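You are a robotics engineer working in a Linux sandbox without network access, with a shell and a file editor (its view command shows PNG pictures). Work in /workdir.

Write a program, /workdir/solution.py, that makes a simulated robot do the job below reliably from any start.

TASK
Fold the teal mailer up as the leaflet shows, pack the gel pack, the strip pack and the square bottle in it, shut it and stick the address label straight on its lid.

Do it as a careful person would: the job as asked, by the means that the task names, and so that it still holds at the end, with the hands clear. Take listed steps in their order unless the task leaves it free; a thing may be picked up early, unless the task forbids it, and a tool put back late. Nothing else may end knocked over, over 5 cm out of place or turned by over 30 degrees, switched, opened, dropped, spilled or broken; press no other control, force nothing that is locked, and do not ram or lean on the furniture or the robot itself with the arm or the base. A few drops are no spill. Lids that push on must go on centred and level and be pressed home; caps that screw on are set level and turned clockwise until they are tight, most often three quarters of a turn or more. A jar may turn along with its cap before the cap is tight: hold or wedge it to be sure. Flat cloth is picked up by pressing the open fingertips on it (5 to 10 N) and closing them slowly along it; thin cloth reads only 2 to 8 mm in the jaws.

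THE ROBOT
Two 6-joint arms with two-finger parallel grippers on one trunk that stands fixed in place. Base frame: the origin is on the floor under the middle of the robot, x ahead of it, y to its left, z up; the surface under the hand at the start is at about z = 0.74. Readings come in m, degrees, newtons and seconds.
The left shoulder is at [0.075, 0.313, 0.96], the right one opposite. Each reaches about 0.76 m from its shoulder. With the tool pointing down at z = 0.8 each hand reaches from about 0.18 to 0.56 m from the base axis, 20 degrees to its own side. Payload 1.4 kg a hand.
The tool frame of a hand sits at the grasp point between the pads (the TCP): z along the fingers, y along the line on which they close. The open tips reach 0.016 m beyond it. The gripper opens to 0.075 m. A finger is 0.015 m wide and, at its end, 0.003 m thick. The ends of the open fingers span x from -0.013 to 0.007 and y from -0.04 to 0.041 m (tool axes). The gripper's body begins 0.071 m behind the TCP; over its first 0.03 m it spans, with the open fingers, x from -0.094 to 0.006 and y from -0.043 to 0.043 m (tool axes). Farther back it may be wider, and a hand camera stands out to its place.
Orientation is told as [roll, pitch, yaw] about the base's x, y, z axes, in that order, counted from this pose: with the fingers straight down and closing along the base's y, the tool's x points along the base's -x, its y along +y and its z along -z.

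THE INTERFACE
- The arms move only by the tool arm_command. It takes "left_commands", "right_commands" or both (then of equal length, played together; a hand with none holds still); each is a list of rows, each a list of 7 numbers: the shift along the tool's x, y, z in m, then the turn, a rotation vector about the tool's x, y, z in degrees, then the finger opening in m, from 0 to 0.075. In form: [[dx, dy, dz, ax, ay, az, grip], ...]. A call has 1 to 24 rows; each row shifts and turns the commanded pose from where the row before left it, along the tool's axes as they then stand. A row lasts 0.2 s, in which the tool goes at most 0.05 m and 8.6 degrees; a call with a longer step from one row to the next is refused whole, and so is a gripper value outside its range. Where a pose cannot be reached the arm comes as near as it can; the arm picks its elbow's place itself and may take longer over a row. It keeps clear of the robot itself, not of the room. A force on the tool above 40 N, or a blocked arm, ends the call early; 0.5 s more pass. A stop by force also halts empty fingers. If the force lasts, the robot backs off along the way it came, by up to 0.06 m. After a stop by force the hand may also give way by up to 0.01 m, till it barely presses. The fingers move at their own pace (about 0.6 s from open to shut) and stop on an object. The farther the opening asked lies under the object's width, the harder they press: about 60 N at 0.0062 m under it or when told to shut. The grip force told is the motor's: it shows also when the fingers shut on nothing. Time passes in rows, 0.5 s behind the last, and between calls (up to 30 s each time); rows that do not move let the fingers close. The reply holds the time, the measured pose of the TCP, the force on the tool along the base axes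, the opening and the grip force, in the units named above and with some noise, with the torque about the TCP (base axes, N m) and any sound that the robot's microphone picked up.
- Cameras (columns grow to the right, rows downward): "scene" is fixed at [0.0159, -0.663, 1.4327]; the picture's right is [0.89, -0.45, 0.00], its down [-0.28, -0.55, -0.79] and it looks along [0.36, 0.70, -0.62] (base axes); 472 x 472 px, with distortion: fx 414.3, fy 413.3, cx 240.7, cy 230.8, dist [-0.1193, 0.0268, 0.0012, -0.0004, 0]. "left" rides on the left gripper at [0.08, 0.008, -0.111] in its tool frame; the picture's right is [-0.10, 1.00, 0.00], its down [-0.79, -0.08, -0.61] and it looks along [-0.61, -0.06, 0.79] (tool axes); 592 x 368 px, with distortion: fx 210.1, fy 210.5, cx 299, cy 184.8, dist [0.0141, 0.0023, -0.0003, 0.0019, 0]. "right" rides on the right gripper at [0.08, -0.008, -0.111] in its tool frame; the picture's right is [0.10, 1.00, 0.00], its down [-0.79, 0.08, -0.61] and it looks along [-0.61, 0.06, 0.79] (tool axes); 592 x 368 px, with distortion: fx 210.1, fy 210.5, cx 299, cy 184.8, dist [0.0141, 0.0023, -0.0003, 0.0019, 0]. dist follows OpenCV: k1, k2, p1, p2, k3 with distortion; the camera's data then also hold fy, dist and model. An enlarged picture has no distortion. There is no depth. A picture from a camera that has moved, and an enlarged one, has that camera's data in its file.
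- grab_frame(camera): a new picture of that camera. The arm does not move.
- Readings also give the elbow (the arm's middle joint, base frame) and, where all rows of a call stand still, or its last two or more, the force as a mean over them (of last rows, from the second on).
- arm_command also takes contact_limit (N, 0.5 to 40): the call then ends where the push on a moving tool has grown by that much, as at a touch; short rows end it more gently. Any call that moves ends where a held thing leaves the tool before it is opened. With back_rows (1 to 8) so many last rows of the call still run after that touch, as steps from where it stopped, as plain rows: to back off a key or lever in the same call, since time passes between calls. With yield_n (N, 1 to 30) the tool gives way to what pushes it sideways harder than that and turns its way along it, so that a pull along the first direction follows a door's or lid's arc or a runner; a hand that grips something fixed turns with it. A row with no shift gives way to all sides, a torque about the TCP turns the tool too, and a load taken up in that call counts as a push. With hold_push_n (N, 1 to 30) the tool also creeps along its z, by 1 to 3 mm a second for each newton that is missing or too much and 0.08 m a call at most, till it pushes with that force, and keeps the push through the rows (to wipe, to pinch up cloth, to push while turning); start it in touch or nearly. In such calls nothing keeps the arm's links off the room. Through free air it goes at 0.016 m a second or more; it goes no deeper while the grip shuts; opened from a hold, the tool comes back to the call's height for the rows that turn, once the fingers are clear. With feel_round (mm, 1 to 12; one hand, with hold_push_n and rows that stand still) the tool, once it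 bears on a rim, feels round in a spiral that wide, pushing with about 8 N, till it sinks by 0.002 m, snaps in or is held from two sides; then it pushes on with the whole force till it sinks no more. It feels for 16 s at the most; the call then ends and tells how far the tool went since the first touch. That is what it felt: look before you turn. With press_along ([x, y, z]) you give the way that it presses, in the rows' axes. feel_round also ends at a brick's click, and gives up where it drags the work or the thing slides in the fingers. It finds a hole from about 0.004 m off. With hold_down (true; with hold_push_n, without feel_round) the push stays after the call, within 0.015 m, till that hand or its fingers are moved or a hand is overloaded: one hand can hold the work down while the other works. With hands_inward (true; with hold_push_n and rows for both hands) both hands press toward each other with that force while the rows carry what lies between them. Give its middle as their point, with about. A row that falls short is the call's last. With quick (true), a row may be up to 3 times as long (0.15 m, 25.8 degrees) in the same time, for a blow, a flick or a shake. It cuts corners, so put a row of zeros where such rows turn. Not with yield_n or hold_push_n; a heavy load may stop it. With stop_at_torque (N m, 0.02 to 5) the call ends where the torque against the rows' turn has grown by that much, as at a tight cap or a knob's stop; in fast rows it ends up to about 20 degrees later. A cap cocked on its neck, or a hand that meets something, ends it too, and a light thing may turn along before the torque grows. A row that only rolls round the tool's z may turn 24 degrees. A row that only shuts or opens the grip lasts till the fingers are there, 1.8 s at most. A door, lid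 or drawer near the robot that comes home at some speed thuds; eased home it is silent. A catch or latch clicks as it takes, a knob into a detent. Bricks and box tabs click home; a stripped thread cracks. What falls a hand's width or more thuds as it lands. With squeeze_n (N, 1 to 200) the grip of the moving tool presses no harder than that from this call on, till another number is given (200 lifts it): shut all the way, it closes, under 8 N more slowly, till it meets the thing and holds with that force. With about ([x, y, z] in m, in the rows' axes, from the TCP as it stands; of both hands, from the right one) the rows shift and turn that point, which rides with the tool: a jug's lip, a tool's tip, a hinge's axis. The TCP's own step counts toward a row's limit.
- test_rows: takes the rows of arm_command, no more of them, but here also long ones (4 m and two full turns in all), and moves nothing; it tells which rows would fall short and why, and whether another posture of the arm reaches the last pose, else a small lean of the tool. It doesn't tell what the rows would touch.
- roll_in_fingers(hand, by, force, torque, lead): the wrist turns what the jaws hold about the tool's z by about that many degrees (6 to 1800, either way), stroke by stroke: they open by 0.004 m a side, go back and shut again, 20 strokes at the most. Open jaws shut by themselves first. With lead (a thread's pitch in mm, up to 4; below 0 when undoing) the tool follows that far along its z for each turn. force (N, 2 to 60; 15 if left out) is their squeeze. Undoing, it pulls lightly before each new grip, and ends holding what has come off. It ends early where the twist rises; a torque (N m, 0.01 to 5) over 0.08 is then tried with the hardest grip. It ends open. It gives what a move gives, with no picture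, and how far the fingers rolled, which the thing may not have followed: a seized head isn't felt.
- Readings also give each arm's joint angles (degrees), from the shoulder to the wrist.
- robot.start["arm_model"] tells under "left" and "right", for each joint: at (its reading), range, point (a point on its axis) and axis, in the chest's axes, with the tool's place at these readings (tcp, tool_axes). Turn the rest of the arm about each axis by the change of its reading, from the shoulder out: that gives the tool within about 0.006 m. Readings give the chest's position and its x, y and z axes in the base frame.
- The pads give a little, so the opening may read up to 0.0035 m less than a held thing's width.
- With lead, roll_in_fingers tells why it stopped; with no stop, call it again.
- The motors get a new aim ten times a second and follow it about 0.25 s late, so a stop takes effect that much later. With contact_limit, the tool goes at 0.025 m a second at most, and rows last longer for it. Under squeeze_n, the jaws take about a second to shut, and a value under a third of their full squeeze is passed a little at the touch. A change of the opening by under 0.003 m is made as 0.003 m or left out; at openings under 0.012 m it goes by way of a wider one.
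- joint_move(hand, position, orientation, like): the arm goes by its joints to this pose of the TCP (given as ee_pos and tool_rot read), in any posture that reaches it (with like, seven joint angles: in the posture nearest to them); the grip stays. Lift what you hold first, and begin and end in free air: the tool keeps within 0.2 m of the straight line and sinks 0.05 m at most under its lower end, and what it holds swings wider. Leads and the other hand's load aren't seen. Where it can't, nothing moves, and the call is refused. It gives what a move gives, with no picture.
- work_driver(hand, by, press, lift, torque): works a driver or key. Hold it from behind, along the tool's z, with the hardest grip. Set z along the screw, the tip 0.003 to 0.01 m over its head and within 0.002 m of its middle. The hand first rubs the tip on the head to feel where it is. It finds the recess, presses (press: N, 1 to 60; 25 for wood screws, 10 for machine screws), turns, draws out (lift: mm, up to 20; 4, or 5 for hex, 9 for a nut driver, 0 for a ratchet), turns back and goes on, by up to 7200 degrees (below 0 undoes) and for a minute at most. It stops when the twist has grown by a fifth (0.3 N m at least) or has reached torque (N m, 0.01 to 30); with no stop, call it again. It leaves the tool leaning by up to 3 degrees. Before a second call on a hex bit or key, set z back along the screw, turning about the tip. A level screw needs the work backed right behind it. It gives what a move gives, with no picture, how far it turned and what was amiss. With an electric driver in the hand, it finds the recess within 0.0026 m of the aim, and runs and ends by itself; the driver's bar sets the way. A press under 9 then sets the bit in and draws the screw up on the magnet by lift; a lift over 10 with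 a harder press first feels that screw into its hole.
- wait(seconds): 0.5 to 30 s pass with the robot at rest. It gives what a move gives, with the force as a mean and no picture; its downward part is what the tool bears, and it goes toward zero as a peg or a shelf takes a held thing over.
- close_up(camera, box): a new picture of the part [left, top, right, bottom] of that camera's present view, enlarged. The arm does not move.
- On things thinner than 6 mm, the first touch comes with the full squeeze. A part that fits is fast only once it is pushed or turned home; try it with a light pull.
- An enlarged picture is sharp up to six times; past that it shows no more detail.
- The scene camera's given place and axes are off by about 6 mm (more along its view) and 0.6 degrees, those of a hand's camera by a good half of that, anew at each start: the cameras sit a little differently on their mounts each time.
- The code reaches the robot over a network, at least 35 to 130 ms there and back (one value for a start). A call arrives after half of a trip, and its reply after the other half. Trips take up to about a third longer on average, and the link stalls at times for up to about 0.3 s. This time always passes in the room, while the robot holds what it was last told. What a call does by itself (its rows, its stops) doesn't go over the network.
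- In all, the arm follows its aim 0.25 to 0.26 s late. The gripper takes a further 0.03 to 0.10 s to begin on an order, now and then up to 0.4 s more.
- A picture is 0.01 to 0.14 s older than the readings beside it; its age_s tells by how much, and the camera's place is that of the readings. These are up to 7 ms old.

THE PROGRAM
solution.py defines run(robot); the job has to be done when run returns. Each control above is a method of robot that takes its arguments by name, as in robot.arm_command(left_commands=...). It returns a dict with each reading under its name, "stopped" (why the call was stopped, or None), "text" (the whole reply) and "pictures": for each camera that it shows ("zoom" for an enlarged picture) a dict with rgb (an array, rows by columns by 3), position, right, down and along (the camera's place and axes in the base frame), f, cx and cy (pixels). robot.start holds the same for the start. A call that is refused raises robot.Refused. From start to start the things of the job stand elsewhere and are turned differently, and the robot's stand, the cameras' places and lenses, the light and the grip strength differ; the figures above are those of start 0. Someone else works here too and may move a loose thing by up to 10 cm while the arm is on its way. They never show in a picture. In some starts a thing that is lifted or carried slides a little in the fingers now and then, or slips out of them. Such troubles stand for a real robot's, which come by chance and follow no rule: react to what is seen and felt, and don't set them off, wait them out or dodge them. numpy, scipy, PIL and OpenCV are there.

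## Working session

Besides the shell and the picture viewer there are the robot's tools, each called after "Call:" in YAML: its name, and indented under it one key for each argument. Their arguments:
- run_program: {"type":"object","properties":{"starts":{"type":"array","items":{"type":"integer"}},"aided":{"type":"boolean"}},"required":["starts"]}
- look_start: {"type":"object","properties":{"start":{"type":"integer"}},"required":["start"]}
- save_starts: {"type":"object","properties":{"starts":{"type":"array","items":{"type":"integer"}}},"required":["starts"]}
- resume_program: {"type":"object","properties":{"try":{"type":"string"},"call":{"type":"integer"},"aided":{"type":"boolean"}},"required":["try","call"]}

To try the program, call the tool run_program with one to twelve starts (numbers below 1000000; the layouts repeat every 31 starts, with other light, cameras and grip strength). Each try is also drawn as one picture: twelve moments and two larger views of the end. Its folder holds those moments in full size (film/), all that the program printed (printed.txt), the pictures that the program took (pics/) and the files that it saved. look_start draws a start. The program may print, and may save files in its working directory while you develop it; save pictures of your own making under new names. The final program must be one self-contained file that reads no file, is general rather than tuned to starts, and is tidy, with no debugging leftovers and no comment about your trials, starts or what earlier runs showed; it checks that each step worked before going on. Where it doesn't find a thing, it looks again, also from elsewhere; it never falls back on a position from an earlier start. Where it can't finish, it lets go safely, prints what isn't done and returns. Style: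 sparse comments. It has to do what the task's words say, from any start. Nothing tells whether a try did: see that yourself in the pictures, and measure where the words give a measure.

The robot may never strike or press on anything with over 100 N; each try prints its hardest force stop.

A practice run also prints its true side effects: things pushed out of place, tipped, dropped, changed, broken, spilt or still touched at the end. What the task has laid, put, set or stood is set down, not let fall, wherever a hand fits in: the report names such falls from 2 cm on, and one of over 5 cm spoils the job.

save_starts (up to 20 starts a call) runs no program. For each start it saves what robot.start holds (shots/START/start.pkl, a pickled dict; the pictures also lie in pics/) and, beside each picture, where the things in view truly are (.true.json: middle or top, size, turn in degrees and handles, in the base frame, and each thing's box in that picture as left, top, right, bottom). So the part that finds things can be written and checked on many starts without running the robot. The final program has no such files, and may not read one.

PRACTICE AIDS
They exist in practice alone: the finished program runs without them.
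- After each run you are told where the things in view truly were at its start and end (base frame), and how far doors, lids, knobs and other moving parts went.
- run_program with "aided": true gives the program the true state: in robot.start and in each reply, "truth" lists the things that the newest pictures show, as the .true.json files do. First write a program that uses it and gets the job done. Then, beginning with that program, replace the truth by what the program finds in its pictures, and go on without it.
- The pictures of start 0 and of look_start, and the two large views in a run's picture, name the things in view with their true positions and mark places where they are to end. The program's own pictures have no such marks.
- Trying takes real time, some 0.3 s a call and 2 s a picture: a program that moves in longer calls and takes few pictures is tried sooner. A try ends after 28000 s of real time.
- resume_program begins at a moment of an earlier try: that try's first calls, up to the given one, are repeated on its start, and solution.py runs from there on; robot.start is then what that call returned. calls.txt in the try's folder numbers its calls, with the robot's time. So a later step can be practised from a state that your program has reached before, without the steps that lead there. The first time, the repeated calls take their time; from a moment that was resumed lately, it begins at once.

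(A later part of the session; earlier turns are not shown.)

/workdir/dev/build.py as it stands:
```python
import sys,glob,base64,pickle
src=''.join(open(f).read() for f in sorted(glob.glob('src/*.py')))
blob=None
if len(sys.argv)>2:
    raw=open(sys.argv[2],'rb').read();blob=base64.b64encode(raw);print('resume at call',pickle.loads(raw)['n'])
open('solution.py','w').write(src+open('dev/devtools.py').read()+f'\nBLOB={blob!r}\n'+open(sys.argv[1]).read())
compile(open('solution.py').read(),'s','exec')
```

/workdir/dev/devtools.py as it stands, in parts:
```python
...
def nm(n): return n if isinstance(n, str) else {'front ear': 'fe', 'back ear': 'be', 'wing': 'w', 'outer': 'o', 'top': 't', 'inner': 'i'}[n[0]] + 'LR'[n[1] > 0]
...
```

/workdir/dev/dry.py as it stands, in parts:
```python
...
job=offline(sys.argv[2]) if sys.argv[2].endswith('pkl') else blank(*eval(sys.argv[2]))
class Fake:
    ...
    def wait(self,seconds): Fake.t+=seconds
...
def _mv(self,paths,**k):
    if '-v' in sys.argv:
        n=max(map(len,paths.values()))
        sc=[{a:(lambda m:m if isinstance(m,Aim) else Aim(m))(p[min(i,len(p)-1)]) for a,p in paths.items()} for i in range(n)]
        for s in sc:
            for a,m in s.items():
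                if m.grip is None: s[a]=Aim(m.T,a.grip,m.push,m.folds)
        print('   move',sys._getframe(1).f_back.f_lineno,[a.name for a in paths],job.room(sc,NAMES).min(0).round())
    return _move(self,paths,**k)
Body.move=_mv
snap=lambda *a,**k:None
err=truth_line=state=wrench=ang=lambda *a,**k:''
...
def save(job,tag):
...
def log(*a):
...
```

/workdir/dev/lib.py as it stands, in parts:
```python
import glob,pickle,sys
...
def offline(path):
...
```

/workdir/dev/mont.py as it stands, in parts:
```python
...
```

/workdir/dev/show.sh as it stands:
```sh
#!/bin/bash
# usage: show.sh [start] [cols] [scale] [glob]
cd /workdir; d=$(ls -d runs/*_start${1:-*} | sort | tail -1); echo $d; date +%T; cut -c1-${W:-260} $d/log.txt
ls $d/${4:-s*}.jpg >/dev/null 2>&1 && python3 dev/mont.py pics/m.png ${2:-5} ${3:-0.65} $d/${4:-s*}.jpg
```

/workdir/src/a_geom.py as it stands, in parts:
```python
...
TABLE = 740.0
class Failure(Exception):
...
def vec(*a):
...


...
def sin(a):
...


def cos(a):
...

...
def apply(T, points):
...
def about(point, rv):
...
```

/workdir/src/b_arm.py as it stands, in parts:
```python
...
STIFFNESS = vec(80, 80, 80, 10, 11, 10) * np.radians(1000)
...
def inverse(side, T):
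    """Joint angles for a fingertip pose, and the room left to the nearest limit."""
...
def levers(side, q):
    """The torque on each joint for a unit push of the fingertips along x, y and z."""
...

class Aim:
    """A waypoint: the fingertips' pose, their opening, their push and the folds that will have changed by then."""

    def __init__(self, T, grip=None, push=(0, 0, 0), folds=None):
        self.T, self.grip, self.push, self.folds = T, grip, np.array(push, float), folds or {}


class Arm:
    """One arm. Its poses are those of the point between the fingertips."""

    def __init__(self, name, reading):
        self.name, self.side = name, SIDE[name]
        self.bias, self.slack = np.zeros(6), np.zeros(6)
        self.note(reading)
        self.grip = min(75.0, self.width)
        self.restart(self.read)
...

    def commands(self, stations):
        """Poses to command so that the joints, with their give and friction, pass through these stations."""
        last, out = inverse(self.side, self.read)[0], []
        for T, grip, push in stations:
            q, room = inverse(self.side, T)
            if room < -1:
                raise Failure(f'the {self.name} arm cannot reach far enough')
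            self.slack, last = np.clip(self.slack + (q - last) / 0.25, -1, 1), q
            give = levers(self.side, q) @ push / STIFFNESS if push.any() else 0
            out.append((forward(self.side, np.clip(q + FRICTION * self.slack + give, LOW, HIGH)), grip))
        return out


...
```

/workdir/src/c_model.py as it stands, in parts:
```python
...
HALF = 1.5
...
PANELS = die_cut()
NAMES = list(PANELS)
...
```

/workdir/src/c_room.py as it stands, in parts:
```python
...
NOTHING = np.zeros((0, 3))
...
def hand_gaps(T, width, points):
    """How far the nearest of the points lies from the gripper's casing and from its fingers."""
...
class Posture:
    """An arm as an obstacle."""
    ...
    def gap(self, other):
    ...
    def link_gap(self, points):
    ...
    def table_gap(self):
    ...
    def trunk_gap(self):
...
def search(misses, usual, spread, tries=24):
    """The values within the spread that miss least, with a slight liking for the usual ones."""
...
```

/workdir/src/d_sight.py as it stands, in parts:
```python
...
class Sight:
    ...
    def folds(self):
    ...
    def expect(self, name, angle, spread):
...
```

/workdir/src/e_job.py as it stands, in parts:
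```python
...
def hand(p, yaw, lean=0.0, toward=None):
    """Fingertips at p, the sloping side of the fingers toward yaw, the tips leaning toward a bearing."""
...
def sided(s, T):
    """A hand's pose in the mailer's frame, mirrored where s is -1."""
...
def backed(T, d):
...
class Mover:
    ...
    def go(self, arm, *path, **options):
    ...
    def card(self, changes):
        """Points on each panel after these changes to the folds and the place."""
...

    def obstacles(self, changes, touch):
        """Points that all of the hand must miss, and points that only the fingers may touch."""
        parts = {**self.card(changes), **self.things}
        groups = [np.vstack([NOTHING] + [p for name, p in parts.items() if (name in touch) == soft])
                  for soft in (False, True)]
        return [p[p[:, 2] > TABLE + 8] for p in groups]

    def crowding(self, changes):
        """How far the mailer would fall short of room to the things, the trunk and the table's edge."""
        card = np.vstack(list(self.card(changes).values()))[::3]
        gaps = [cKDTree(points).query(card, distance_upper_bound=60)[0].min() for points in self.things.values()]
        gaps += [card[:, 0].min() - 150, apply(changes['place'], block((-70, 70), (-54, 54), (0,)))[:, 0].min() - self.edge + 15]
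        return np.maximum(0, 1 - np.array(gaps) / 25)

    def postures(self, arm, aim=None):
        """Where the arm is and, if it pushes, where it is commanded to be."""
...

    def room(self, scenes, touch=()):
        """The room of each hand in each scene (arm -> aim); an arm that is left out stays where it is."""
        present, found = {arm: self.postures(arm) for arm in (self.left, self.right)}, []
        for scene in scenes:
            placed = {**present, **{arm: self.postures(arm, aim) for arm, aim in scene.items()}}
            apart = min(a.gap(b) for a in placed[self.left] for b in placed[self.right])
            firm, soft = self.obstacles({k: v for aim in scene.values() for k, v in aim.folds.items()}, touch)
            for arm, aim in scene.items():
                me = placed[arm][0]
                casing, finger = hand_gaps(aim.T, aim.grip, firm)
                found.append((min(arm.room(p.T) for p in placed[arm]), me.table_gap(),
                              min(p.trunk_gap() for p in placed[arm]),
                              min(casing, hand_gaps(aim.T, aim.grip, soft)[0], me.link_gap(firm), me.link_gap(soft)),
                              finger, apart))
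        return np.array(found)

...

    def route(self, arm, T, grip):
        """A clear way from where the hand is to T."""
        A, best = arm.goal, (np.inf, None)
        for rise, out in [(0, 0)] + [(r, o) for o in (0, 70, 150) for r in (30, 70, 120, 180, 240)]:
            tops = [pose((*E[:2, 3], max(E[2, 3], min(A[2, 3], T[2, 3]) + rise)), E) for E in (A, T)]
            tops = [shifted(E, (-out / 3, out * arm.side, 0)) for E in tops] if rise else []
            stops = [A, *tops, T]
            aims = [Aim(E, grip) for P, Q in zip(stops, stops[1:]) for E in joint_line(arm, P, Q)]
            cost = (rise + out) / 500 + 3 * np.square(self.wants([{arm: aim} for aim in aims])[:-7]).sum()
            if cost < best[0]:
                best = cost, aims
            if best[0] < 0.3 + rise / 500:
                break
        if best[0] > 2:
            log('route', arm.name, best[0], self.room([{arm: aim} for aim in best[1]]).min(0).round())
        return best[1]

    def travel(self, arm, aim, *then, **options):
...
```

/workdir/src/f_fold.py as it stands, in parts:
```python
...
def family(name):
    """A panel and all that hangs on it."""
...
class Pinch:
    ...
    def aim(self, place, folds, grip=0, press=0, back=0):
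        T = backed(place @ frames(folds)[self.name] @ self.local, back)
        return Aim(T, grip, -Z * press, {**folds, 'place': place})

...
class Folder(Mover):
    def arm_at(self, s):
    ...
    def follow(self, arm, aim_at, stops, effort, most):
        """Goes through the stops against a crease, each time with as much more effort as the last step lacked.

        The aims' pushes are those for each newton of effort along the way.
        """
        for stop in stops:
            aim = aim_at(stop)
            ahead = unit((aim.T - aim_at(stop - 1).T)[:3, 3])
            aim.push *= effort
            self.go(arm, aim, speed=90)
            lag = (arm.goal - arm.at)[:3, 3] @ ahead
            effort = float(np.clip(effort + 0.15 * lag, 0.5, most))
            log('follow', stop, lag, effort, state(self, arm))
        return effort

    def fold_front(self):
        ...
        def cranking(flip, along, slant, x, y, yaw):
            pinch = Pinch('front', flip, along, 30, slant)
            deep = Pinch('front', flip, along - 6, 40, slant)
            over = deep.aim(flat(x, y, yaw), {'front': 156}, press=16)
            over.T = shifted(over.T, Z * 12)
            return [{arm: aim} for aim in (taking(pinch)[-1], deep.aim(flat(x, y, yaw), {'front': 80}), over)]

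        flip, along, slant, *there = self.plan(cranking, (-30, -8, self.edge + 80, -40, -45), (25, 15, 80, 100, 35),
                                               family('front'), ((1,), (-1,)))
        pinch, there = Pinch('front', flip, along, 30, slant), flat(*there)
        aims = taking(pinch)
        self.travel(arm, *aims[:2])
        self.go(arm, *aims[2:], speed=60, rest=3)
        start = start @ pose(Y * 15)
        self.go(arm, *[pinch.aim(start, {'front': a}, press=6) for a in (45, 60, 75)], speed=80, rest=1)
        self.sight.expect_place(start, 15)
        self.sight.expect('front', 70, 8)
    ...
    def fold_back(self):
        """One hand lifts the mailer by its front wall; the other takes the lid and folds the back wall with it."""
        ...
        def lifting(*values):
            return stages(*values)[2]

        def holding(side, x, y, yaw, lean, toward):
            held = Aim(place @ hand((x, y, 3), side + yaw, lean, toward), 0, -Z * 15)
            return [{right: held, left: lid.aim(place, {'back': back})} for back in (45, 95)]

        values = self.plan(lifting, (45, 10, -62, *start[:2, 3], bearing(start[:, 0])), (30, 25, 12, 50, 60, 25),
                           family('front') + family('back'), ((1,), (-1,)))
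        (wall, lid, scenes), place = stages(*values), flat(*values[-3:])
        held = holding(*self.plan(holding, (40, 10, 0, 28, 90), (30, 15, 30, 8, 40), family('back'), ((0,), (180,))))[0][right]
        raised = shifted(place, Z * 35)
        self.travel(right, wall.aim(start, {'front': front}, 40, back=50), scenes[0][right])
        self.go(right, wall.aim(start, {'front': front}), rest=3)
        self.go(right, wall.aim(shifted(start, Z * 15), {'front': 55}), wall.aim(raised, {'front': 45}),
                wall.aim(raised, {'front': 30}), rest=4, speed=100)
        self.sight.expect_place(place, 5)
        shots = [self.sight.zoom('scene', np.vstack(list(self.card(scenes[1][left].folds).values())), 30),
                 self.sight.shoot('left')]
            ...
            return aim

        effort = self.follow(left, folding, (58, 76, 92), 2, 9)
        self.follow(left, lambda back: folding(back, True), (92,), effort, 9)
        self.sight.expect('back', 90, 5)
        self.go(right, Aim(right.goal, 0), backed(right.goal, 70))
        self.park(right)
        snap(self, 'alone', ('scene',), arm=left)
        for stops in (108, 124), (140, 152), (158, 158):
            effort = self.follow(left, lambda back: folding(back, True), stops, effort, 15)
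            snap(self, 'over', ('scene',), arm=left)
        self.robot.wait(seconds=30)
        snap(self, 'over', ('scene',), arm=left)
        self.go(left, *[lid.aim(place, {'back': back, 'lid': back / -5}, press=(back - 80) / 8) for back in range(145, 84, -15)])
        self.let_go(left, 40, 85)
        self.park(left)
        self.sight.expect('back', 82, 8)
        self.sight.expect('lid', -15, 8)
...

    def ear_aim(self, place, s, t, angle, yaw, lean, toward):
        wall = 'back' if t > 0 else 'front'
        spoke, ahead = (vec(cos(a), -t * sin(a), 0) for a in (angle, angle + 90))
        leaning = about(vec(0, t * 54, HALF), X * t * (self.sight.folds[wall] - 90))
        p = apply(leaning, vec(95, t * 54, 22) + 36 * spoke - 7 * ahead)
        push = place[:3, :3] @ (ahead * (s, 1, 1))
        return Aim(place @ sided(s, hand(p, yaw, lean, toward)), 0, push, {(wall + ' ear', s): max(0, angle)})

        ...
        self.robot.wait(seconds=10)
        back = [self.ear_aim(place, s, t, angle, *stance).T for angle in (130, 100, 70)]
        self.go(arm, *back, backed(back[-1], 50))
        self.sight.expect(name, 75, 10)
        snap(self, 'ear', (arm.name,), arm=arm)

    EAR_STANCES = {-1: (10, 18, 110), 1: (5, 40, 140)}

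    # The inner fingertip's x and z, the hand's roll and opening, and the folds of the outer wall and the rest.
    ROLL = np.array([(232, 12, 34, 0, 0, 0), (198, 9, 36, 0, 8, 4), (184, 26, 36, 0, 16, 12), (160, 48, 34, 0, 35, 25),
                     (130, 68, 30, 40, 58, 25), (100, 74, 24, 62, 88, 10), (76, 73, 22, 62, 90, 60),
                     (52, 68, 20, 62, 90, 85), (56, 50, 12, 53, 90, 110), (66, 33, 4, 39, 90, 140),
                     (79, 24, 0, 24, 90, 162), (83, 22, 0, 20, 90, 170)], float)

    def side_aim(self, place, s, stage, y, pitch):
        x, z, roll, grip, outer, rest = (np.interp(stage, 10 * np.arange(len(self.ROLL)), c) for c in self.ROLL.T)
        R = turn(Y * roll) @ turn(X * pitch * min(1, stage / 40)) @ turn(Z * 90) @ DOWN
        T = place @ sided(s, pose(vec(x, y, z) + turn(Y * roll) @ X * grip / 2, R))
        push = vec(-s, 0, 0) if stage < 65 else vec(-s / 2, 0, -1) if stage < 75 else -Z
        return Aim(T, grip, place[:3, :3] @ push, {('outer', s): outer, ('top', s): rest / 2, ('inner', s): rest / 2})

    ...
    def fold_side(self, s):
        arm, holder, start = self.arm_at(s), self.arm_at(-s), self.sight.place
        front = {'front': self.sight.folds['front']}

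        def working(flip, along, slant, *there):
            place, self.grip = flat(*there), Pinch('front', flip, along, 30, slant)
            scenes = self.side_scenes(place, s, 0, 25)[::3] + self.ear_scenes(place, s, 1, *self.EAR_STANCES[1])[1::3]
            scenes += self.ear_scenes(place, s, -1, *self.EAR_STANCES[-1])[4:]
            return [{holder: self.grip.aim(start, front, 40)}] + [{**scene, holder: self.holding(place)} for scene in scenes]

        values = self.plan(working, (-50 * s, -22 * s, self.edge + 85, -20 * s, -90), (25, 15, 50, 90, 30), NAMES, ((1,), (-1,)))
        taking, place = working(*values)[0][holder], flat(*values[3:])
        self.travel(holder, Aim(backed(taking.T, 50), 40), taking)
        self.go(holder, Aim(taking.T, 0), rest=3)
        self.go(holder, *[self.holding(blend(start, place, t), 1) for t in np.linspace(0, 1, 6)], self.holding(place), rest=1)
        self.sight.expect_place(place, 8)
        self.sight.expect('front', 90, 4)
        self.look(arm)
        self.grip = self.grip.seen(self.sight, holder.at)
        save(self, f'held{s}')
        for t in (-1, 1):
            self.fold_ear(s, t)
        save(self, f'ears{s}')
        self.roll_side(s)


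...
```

```bash
cd /workdir && W=190 dev/show.sh 6 6 0.5
```

```text
runs/051_start6
23:21:30
[1] plan lifting [ -1.  45.  10. -68. 459. -43. -45.] [ 6.  8. 20.  2. 25. 50.] 1.43
[1] plan holding [ 0. 49. -3.  8. 20. 89.] [ 30.  12. 136.   2.   6.  50.] 1.51
[14] down [0.448, -0.046, 0.76] -45.0 t19 front=88 lid=-2 feR=-24 back=-1 | l at [-71.4 135.2  58.1] goal [-72.  132.1  54.9] F [-0.7 -0.3  0.6] w 2.1
[16] held [0.443, -0.045, 0.743] -44.0 t1 oR=1 front=88 lid=11 feR=-24 back=29 | l at [-75.  121.6  49.1] goal [-72.  119.9  56.8] F [ 0.1 -0.9  0.6] w 2.1
[17] follow 58 2.74 2.41 l at [-73.5 100.9  71.5] goal [-72.   99.6  74.4] F [ 0.8 -2.2  0.3] w 2.1
[18] follow 76 0.05 2.42 l at [-72.6  74.9  85.3] goal [-72.   74.8  84.9] F [ 1.4 -2.2 -0.3] w 2.1
[19] follow 92 -0.85 2.29 l at [-71.9  50.1  91. ] goal [-72.   51.   87.5] F [ 1.5 -1.8 -0.7] w 2.1
[20] follow 92 -2.08 1.98 l at [-72.6  48.9  88.7] goal [-72.   51.   87.5] F [ 3.9 -1.3 -7.8] w 2.1
[23] alone [0.443, -0.045, 0.742] -45.0 t0 lid=9 back=82 feL=-30 front=88 | l at [-72.4  48.3  88.7] goal [-72.   51.   87.5] F [ 3.7 -1.2 -7.6] w 2.1
[24] follow 108 0.8 2.41 l at [-71.7  30.4  89.5] goal [-72.   31.1  84.2] F [ 3.6 -0.4 -5.9] w 2.1
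[25] follow 124 5.92 3.3 l at [-69.2  13.8  87.5] goal [-72.   13.6  76.4] F [ 2.3 -0.6 -4.5] w 2.1
[26] over [0.444, -0.051, 0.744] -45.0 t1 lid=5 oL=1 back=103 feL=-30 front=88 | l at [-69.2  13.8  87.5] goal [-72.   13.6  76.4] F [ 2.3 -0.6 -4.5] w 2.1
[27] follow 140 10.42 4.86 l at [-65.2  -3.5  81.3] goal [-72.   -1.4  64.6] F [ 7.   0.3 -8.2] w 2.1
[28] follow 152 13.5 6.89 l at [-62.6 -14.4  72.5] goal [-72.  -10.3  53.5] F [ 4.   0.4 -8.1] w 2.1
[29] over [0.449, -0.054, 0.743] -45.0 t1 lid=-8 feL=-30 oL=1 back=128 front=88 | l at [-62.6 -14.4  72.5] goal [-72.  -10.3  53.5] F [ 4.   0.4 -8.1] w 2.1
[30] follow 158 12.04 8.69 l at [-62.2 -21.   65. ] goal [-72.  -13.9  47.4] F [  5.    1.4 -10.9] w 2.2
[31] follow 158 9.23 10.08 l at [-63.5 -21.6  62.1] goal [-72.  -13.9  47.4] F [  4.1   1.5 -12.6] w 2.2
[32] over [0.45, -0.055, 0.743] -46.0 t1 beL=-2 feL=-30 lid=-13 oL=1 front=88 back=136 | l at [-63.5 -21.6  62.1] goal [-72.  -13.9  47.4] F [  4.1   1.5 -12.6] w 2.2
[34] over [0.45, -0.055, 0.742] -46.0 t0 beL=-4 feL=-30 lid=-14 oL=1 front=88 back=137 | l at [-63.5 -21.6  62.1] goal [-72.  -13.9  47.4] F [  4.1   1.5 -12.6] w 2.2
[41] look 0.51 err [ 3.1  3.3 -0. ] 0.2 feR=-24(+24) front=88(-3) feL=-30(+31) back=71(+1)
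[43] end [0.437, -0.049, 0.741] -46.0 t0 feR=-24 front=88 beL=-1 feL=-30 | l at [-344.4  134.5  200.7] goal [-341.4  134.9  200.3] F [ 0.1  0.5 -0.8] w 0.0
[43] SAVED back
[43] plan working [  1. -70. -32. 473.   6. -79.] [ 5.  5. 60. -3. 16.  4.] 5.72
[48] look 0.63 err [ 2.2  4.1 -0. ] 0.2 feR=-24(+24) front=90(+0) feL=-29(+29) back=70(+1)
[48] SAVED held1
[48] plan sweeping [ -5.  21. 116.] [ 10.  50. 145.  50.  50.   8.] 0.37
[51] ear [0.465, 0.004, 0.742] -79.0 t0 feR=-24 feL=-29 oL=1 front=90 beL=-1 | r at [115.2 -85.3  22. ] goal [115.5 -84.5  21.9] F [-0.8  1.2 -2.2] w 0.0
[52] follow -10 -0.16 0.5 r at [128.2 -66.6  23.1] goal [129.2 -67.2  22. ] F [ 0.3  0.2 -0. ] w 0.0
[53] follow 15 2.66 0.9 r at [130.3 -54.3  21.4] goal [131.6 -51.5  22. ] F [ 0.7 -0.2  0.7] w 0.0
[54] follow 40 2.33 1.25 r at [125.1 -40.   21.3] goal [127.1 -36.3  22.1] F [-0.7  1.4 -1.7] w 0.0
[55] ear [0.466, 0.004, 0.742] -79.0 t0 feR=33 feL=-29 oL=1 front=90 beR=-1 beL=-1 | r at [125.1 -40.   21.3] goal [127.1 -36.3  22.1] F [-0.7  1.4 -1.7] w 0.0
[56] follow 65 1.76 1.51 r at [115.3 -29.1  21.5] goal [116.6 -24.4  22.1] F [-1.4  1.1 -1.6] w 0.0
[57] follow 90 -0.96 1.37 r at [100.5 -20.5  22.3] goal [102.  -18.1  22.1] F [-1.7  0.4 -1.4] w 0.0
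[58] follow 115 4.01 1.97 r at [ 90.7 -20.5  22.1] goal [ 86.1 -18.5  22.1] F [-3.2  1.2 -3.6] w 0.0
[59] ear [0.466, 0.004, 0.742] -78.0 t0 feR=113 feL=-29 oL=1 front=90 beR=-1 beL=-1 | r at [ 90.7 -20.5  22.1] goal [ 86.1 -18.5  22.1] F [-3.2  1.2 -3.6] w 0.0
[60] follow 140 2.6 2.36 r at [ 73.8 -23.7  23.5] goal [ 71.9 -25.6  22.1] F [-2.3 -0.6 -1.7] w 0.0
[61] follow 160 7.91 3.55 r at [ 68.2 -28.8  26. ] goal [ 63.6 -35.2  22.1] F [-2.6 -1.1 -2.7] w 0.0
[62] ear [0.464, 0.003, 0.742] -80.0 t0 feR=162 feL=-29 front=90 oL=1 beR=-1 back=70 beL=-1 | r at [ 68.2 -28.8  26. ] goal [ 63.6 -35.2  22.1] F [-2.6 -1.1 -2.7] w 0.0
[65] ear [0.464, 0.003, 0.742] -80.0 t0 feL=-29 feR=97 oL=1 front=90 beR=-1 beL=-1 | r at [121.5 -39.4  68.3] goal [121.6 -38.5  68.9] F [ 1.2 -2.1  3.1] w 0.0
[65] plan sweeping [  8.  37. 140.] [ 25.  12. 261.  12.  12.  50.] 0.0
[67] ear [0.465, 0.004, 0.742] -79.0 t0 beR=-2 feL=-29 oL=1 front=90 | r at [125.7 100.9  23.4] goal [115.5  89.4  10.9] F [-2.9  0.5 -3.3] w 0.0
[68] follow -10 0.82 0.62 r at [128.6  74.2  17.8] goal [129.2  73.1  16.6] F [ 1.  -1.7  0.3] w 0.0
[69] follow 15 -4.68 0.5 r at [129.6  50.9  14.3] goal [131.6  58.3  21.7] F [ 1.  -0.3  0.5] w 0.0
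[70] follow 40 -2.38 0.5 r at [126.4  39.9  22.2] goal [127.1  43.9  26.7] F [-0.5  0.5 -0.7] w 0.0
[71] ear [0.465, 0.004, 0.742] -79.0 t0 feL=-29 beR=-1 feR=97 oL=1 front=90 | r at [126.4  39.9  22.2] goal [127.1  43.9  26.7] F [-0.5  0.5 -0.7] w 0.0
[72] follow 65 -3.76 0.5 r at [114.1  28.4  27.1] goal [116.6  32.7  30.6] F [-0.3  0.4 -0.4] w 0.0
[73] follow 90 -2.8 0.5 r at [99.5 23.4 29.2] goal [102.   26.7  32.7] F [-0.5  1.  -0.5] w 0.0
[74] follow 115 -1.36 0.5 r at [84.4 24.9 30.3] goal [86.1 27.1 32.5] F [-0.1 -0.  -0.3] w 0.0
[75] ear [0.465, 0.004, 0.742] -79.0 t0 feL=-29 feR=97 beR=-1 oL=1 front=90 back=44 | r at [84.4 24.9 30.3] goal [86.1 27.1 32.5] F [-0.1 -0.  -0.3] w 0.0
[76] follow 140 -2.61 0.5 r at [70.2 37.7 35.5] goal [71.9 33.8 30.2] F [-0.7  0.4 -1.3] w 0.0
[77] follow 160 -0.85 0.5 r at [64.  45.  29.4] goal [63.6 42.9 27.1] F [-1.1  0.7 -2. ] w 0.0
[78] ear [0.465, 0.004, 0.742] -79.0 t0 feL=-29 beR=-1 feR=97 back=44 oL=1 front=90 | r at [64.  45.  29.4] goal [63.6 42.9 27.1] F [-1.1  0.7 -2. ] w 0.0
[81] ear [0.465, 0.004, 0.742] -79.0 t0 feL=-29 feR=97 oL=1 front=90 beR=-1 | r at [136.9  10.5  69.5] goal [136.8  11.8  71.3] F [ 0.9 -1.   1.4] w 0.0
[81] SAVED ears1
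[81] plan rolling [ 2. 23.] [  8.  39. 180.  -5.  15.  50.] 2.07
[81] Traceback (most recent call last):
  File "solution.py", line 1277, in run
    experiment(restore(BLOB) if BLOB else Job(SPY))
    ~~~~~~~~~~^^^^^^^^^^^^^^^^^^^^^^^^^^^^^^^^^^^^^
  File "solution.py", line 1318, in experiment
    job.fold_side(1); save(job, 'right')
    ~~~~~~~~~~~~~^^^
  File "solution.py", line 1202, in fold_side
    self.roll_side(s)
    ~~~~~~~~~~~~~~^^^
  File "solution.py", line 1163, in roll_side
    stance = self.plan(rolling, (0, 25), (10, 15), family(('outer', s)) + [('front ear', s), ('back ear', s)])
  File "solution.py", line 868, in plan
    raise Failure('the hands have no room')
<run_path>.Failure: the hands have no room

[81] real 293.27 cpu 21.93
```

View /workdir/pics/m.png

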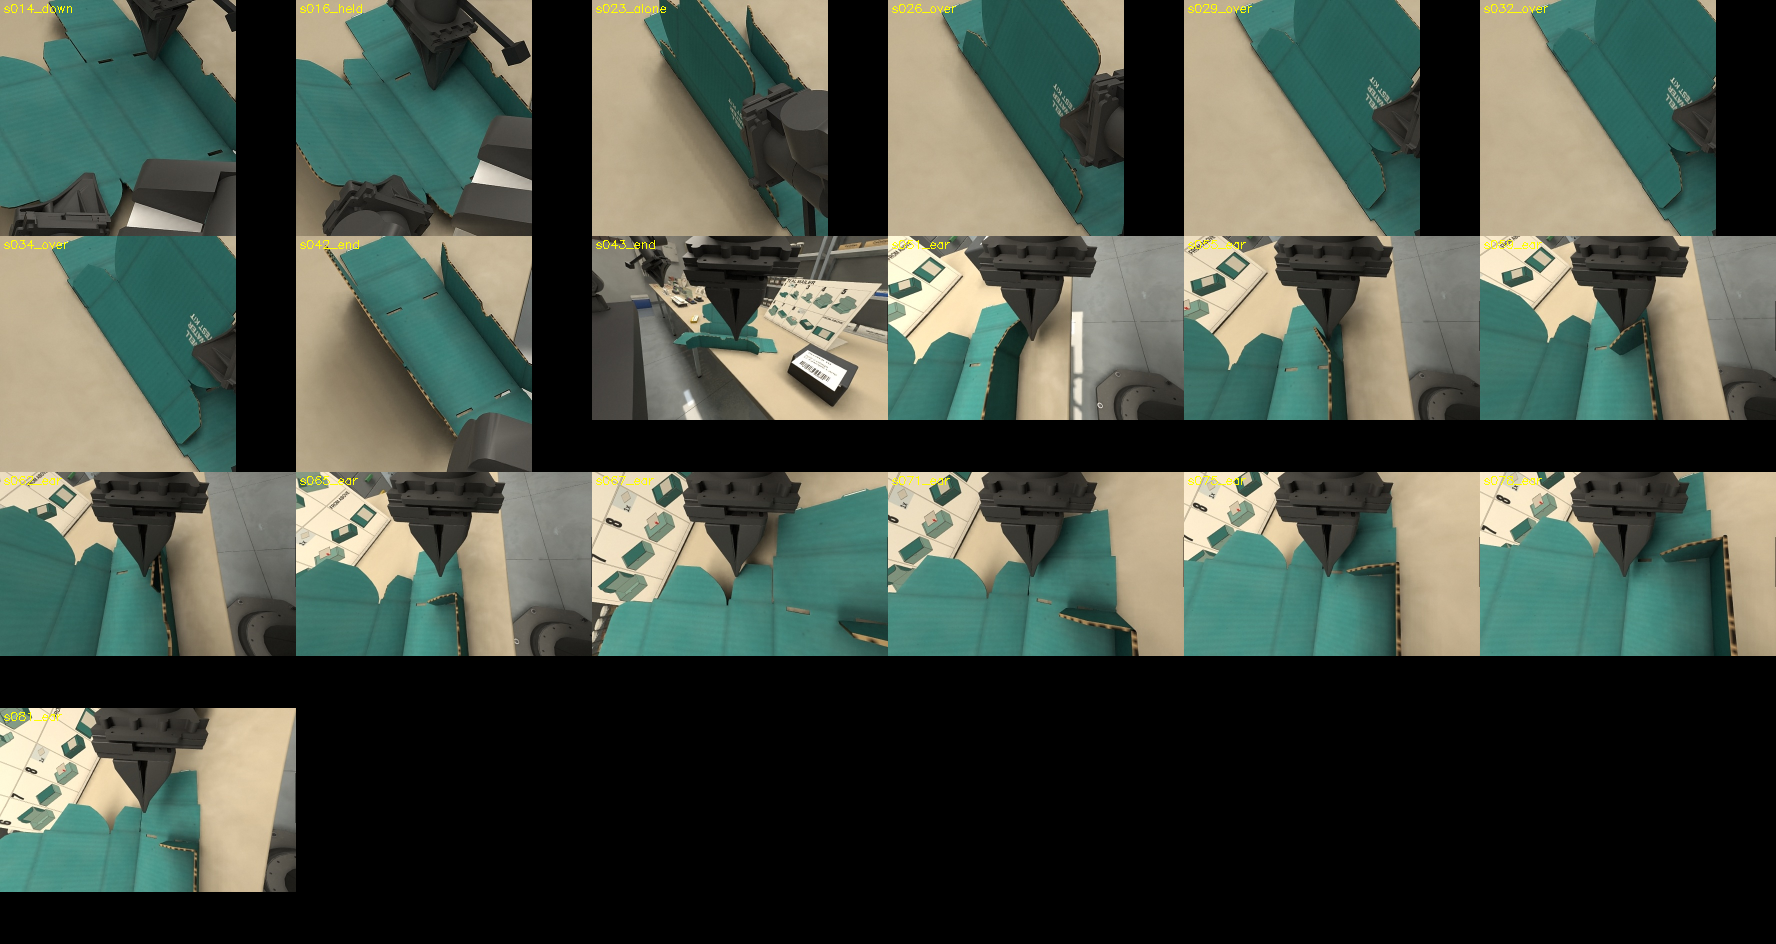

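```bash
cd /workdir && python3 - <<'EOF'
import re
def sub(p,a,b,cnt=1):
    s=open(p).read(); assert a in s,(p,a); open(p,'w').write(s.replace(a,b) if cnt==0 else s.replace(a,b,cnt))
def between(p,a,b,new):
    s=open(p).read(); i=s.index(a); j=s.index(b,i); open(p,'w').write(s[:i]+new+s[j:])
B='src/b_arm.py'; E='src/e_job.py'; F='src/f_fold.py'
between(B,'class Aim:','class Arm:','''class Aim:
    """A waypoint: the fingertips' pose, opening and push, the folds that have changed by then, and what may be touched."""

    def __init__(self, T, grip=None, push=(0, 0, 0), folds=None, touch=()):
        self.T, self.grip, self.push, self.folds, self.touch = T, grip, np.array(push, float), folds or {}, touch


''')
sub(B,'''    def commands(self, stations):''','''    def stiffness(self, along):
        return 1 / (np.square(levers(self.side, inverse(self.side, self.read)[0]) @ along) / STIFFNESS).sum() / np.radians(1)

    def commands(self, stations):''')
between(E,'    def obstacles(self','    def crowding','''    def obstacles(self, changes):
        return {name: p[p[:, 2] > TABLE + 8] for name, p in {**self.card(changes), **self.things}.items()}

''')
between(E,'    def room(self','    def route','''    def room(self, scenes):
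        """The room of each hand in each scene (arm -> aim); an arm that is left out stays where it is."""
        present, found = {arm: self.postures(arm) for arm in (self.left, self.right)}, []
        for scene in scenes:
            placed = {**present, **{arm: self.postures(arm, aim) for arm, aim in scene.items()}}
            apart = min(a.gap(b) for a in placed[self.left] for b in placed[self.right])
            parts = self.obstacles({k: v for aim in scene.values() for k, v in aim.folds.items()})
            for arm, aim in scene.items():
                me = placed[arm][0]
                firm, soft = (np.vstack([NOTHING] + [p for name, p in parts.items() if (name in aim.touch) == touched])
                              for touched in (False, True))
                casing, finger = hand_gaps(aim.T, aim.grip, firm)
                found.append((min(arm.room(p.T) for p in placed[arm]), me.table_gap(),
                              min(p.trunk_gap() for p in placed[arm]),
                              min(casing, hand_gaps(aim.T, aim.grip, soft)[0], me.link_gap(firm), me.link_gap(soft)),
                              finger, apart))
        return np.array(found)

    def wants(self, scenes):
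        """How far the scenes fall short of the room wanted."""
        flips = 0
        for arm in (self.left, self.right):
            joints = [inverse(arm.side, scene[arm].T)[0][5] for scene in scenes if arm in scene]
            flips += (abs(np.diff(joints)) > 170).sum()
        moved = [self.crowding(aim.folds) for scene in scenes for aim in scene.values() if 'place' in aim.folds]
        return np.r_[np.ravel(moved), np.maximum(0, 1 - self.room(scenes) / self.ROOM).ravel(), 10.0 * flips]

    def plan(self, make, usual, spread, choices=((),)):
        """Values near the usual ones, after one of the choices, for which the scenes from make have room."""
        def cost(choice, values):
            return np.square(self.wants(make(*choice, *values))).sum()

        found = []
        for choice in sorted(choices, key=lambda choice: cost(choice, usual)):
            values = search(lambda values: self.wants(make(*choice, *values)), usual, spread)
            found.append((cost(choice, values), (*choice, *values)))
            if found[-1][0] < 0.3:
                break
        best = min(found)[1]
        least = self.room(make(*best)).min(0)
        log('plan', make.__name__, np.round(best), least.round(), min(found)[0], why(self, make(*best)))
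        if (least < (0, -2, -5, -4, -4, -8)).any():
            raise Failure('the hands have no room')
        return best

''')
sub(F,"return Aim(T, grip, -Z * press, {**folds, 'place': place})","return Aim(T, grip, -Z * press, {**folds, 'place': place}, () if grip else family(self.name))")
sub(F,"family('front'), ((1,), (-1,)))","((1,), (-1,)))")
sub(F,"family('front') + family('back'), ((1,), (-1,)))","((1,), (-1,)))")
sub(F,"family('back'), ((0,), (180,)))","((0,), (180,)))")
sub(F,"effort + 0.15 * lag","effort + 0.9 * arm.stiffness(ahead) * lag")
sub(F,"(140, 152), (158, 158)","(138, 148), (154, 154, 154)")
sub(F,"stops, effort, 15)","stops, effort, 20)")
between(F,'    def ear_aim','    # The inner fingertip','''    def ear_aim(self, place, s, t, angle, lean, yaw, toward, last_yaw, last_toward):
        wall, share = 'back' if t > 0 else 'front', np.clip(angle / 160, 0, 1)
        spoke, ahead = (vec(cos(a), -t * sin(a), 0) for a in (angle, angle + 90))
        leaning = about(vec(0, t * 54, HALF), X * t * (self.sight.folds[wall] - 90))
        p = vec(95, t * 54, 22) + (36 + max(0, -angle) / 4) * spoke - 7 * ahead
        p[1] = apply(leaning, p)[1]
        T = place @ sided(s, hand(p, yaw + share * (last_yaw - yaw), lean, toward + share * (last_toward - toward)))
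        name = wall + ' ear', s
        return Aim(T, 0, place[:3, :3] @ (ahead * (s, 1, 1)), {name: max(-28, angle)}, (name, wall) * (angle > -40))

    def ear_scenes(self, place, s, t, *stance):
        aims = [self.ear_aim(place, s, t, angle, *stance) for angle in (-52, 30, 100, 155)]
        return [{self.arm_at(s): aim} for aim in [Aim(backed(aims[0].T, 45), 0, folds=aims[0].folds)] + aims]

    def fold_ear(self, s, t):
        arm, place = self.arm_at(s), self.sight.place

        def sweeping(*stance):
            return self.ear_scenes(place, s, t, *stance)

        stance = self.plan(sweeping, self.EAR_STANCES[t], (14, 40, 40, 40, 40))
        scenes = sweeping(*stance)
        self.travel(arm, scenes[0][arm], Aim(scenes[1][arm].T, 0))
        snap(self, 'ear', (arm.name,), arm=arm)
        effort = 0.5
        for stops in (-10, 20, 50), (80, 105, 130), (150, 150):
            effort = self.follow(arm, lambda angle: self.ear_aim(place, s, t, angle, *stance), stops, effort, 5)
            snap(self, 'ear', (arm.name,), arm=arm)
        self.robot.wait(seconds=5)
        back = [self.ear_aim(place, s, t, angle, *stance).T for angle in (125, 95, 65)]
        self.go(arm, *back, backed(back[-1], 50))
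        self.sight.expect(('back ear' if t > 0 else 'front ear', s), 85, 10)
        snap(self, 'ear', (arm.name,), arm=arm)

    EAR_STANCES = {-1: (28, 0, 160, 0, 150), 1: (38, 0, 180, 0, 145)}

''')
sub(F,"('inner', s): rest / 2})","('inner', s): rest / 2},\n                   family(('outer', s)) + [('front ear', s), ('back ear', s)])")
sub(F,"(0, 25), (10, 15), family(('outer', s)) + [('front ear', s), ('back ear', s)])","(0, 25), (10, 15))")
sub(F,"(25, 15, 50, 90, 30), NAMES, ((1,), (-1,)))","(25, 15, 50, 120, 30), ((1,), (-1,)))")
sub('dev/dry.py',"job.room(sc,NAMES)","job.room(sc)")
sub('dev/dry.py',"snap=lambda","exec('def why'+open('/workdir/dev/devtools.py').read().split('def why')[1].split('#END')[0])\nexec('def nm'+open('/workdir/dev/devtools.py').read().split('def nm')[1].split('\\n')[0])\nsnap=lambda")
open('dev/devtools.py','a').write('''def why(job, scenes):
    out = []; R = job.room(scenes); k = 0
    for i, scene in enumerate(scenes):
        parts = job.obstacles({k: v for aim in scene.values() for k, v in aim.folds.items()})
        for arm, aim in scene.items():
            for c in np.nonzero(R[k] < job.ROOM * 0.6)[0]:
                what = ['reach', 'table', 'trunk', 'casing', 'finger', 'arms'][c]
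                me = Posture(arm.side, aim.T, aim.grip)
                if c == 3: what += ':' + min((g, nm(n) if n in PANELS else str(n), w) for n, p in parts.items() for g, w in ((hand_gaps(aim.T, aim.grip, p)[0], ''), (me.link_gap(p), '*')))[1]
                if c == 4: what += ':' + min((hand_gaps(aim.T, aim.grip, p)[1], nm(n) if n in PANELS else str(n)) for n, p in parts.items() if n not in aim.touch)[1]
                if c == 0: what += str(inverse(arm.side, aim.T)[0].round())
                out.append(f'{i}{arm.name[0]}.{what}={R[k, c]:.0f}')
            k += 1
    return ' '.join(out[:8])
#END
''')
EOF
cat > exp/e32.py <<'EOF'
def experiment(job):
    job.things = {'feeder': job.things['feeder']}
    job.fold_back(); save(job, 'back')
    job.fold_side(1); save(job, 'right')
EOF
python3 - <<'EOF'
exec(open('/workdir/dev/lib.py').read())
j=offline('/workdir/runs/051_start6/state_held1.pkl')
for a in (j.left,j.right): print([round(a.stiffness(v),3) for v in (X,Y,Z)])
EOF
python3 dev/dry.py exp/e32.py runs/043_start6/state_front.pkl 2>&1 | tail -20
```

```text
[np.float64(0.118), np.float64(0.179), np.float64(0.31)]
[np.float64(0.133), np.float64(0.26), np.float64(0.535)]
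plan lifting [ -1.  45.  10. -68. 459. -43. -45.] [ 6.  8. 20.  2. 18. 50.] 1.43 1l.casing:wL=2 2l.casing:wL=2
plan holding [ 0. 48. -2.  7. 20. 89.] [ 30.  12. 136.   2.   6.  50.] 1.52 0l.casing:wL=2 1l.casing:wL=2
plan working [  1. -53. -24. 447.  36. -81.] [ 6. 14. 94. 13.  8. 19.] 0.01 
plan sweeping [ 28.   0. 160.   0. 150.] [ 10.  32. 127.  50.  15.  21.] 0.0 
plan sweeping [ 37.  -6. 180.   0. 145.] [  6.  14. 240.  12.   8.  28.] 0.0 
plan rolling [ 0. 25.] [ 29.  39. 147.  13.  16.  19.] 0.0 
robot time 154 cpu 9.0
```

```bash
cd /workdir && python3 dev/build.py exp/e32.py runs/043_start6/state_front.pkl
```

```text
resume at call 42
```

Call:
resume_program:
  try: "043_start6"
  call: 42
  aided: true

```text
start 6: the program ran to its end; ended at 264 s after 115 calls; force stops 0; side effects: wj mailer front is still touched; wj mailer right inner is still touched; picture: runs/052_start6/film.png
truly, at the start (base frame, m): teal mailer middle [0.43, -0.059, 0.741], turned -93.0 degrees; gel pack middle [0.517, 0.254, 0.748], turned 119.0 degrees; teal mailer inside top [0.434, -0.059, 0.743], turned -93.0 degrees; strip pack middle [0.413, 0.264, 0.748], turned 61.0 degrees; square bottle middle [0.606, 0.359, 0.755], turned 9.0 degrees; address label middle [0.503, -0.371, 0.815], turned -95.0 degrees; teal mailer right front ear middle [0.343, -0.173, 0.741], turned to -0.0 degrees (shut 90.0, open 0.0); teal mailer front wall middle [0.348, -0.055, 0.741], turned to -0.0 degrees (shut 90.0, open 0.0); teal mailer right outer wall middle [0.424, -0.186, 0.741], turned to -0.0 degrees (shut 90.0, open 0.0); teal mailer right wall top middle [0.422, -0.218, 0.741], turned to 0.0 degrees (shut 90.0, open 0.0); teal mailer right inner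 wall middle [0.421, -0.25, 0.741], turned to 0.0 degrees (shut 90.0, open 0.0); teal mailer left front ear middle [0.354, 0.064, 0.741], turned to -0.0 degrees (shut 90.0, open 0.0); teal mailer right back ear middle [0.506, -0.181, 0.741], turned to 0.0 degrees (shut 90.0, open 0.0); teal mailer back wall middle [0.513, -0.063, 0.741], turned to -0.0 degrees (shut 90.0, open 0.0); teal mailer left outer wall middle [0.436, 0.069, 0.741], turned to -0.0 degrees (shut 90.0, open 0.0); teal mailer left wall top middle [0.438, 0.101, 0.741], turned to 0.0 degrees (shut 90.0, open 0.0)
truly, at the end (base frame, m): teal mailer middle [0.429, 0.036, 0.741], turned -81.0 degrees; gel pack middle [0.517, 0.254, 0.748], turned 119.0 degrees; teal mailer inside top [0.433, 0.037, 0.743], turned -81.0 degrees; strip pack middle [0.428, 0.306, 0.748], turned 84.0 degrees; square bottle middle [0.606, 0.359, 0.755], turned 9.0 degrees; address label middle [0.503, -0.371, 0.815], turned -95.0 degrees; teal mailer right wall top middle [0.445, -0.06, 0.802], turned to 35.9 degrees (shut 90.0, open 0.0); teal mailer right inner wall middle [0.442, -0.039, 0.784], turned to 103.8 degrees (shut 90.0, open 0.0); teal mailer right outer wall middle [0.445, -0.061, 0.771], turned to 88.9 degrees (shut 90.0, open 0.0); teal mailer right front ear middle [0.415, -0.062, 0.769], turned to 89.4 degrees (shut 90.0, open 0.0); teal mailer right back ear middle [0.486, -0.051, 0.776], turned to 89.0 degrees (shut 90.0, open 0.0); teal mailer left front ear middle [0.345, 0.139, 0.769], turned to -30.5 degrees (shut 90.0, open 0.0); teal mailer front wall middle [0.376, 0.028, 0.77], turned to 90.4 degrees (shut 90.0, open 0.0); teal mailer left outer wall middle [0.408, 0.162, 0.742], turned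 to 0.6 degrees (shut 90.0, open 0.0); teal mailer right lid wing middle [0.54, -0.055, 0.845], turned to 0.1 degrees (shut 90.0, open 0.0); teal mailer back wall middle [0.492, 0.047, 0.769], turned to 69.3 degrees (shut 90.0, open 0.0)
truly, parts that move: teal mailer right front ear turns from 90 (shut) to 0 (open) degrees: -0 at the start, -30.5 to 137.4 on the way, 89.4 at the end; teal mailer front wall turns from 90 (shut) to 0 (open) degrees: -0 at the start, -0 to 90.6 on the way, 90.4 at the end; teal mailer right outer wall turns from 90 (shut) to 0 (open) degrees: -0 at the start, -0 to 90.4 on the way, 88.9 at the end; teal mailer right wall top turns from 90 (shut) to 0 (open) degrees: 0 at the start, 0 to 60.4 on the way, 35.9 at the end; teal mailer right inner wall turns from 90 (shut) to 0 (open) degrees: 0 at the start, 0 to 113.7 on the way, 103.8 at the end; teal mailer left front ear turns from 90 (shut) to 0 (open) degrees: -0 at the start, -30.5 to -0 on the way, -30.5 at the end; teal mailer right back ear turns from 90 (shut) to 0 (open) degrees: 0 at the start, -1.1 to 149.8 on the way, 89 at the end; teal mailer back wall turns from 90 (shut) to 0 (open) degrees: -0 at the start, -1.9 to 135.1 on the way, 69.3 at the end
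```

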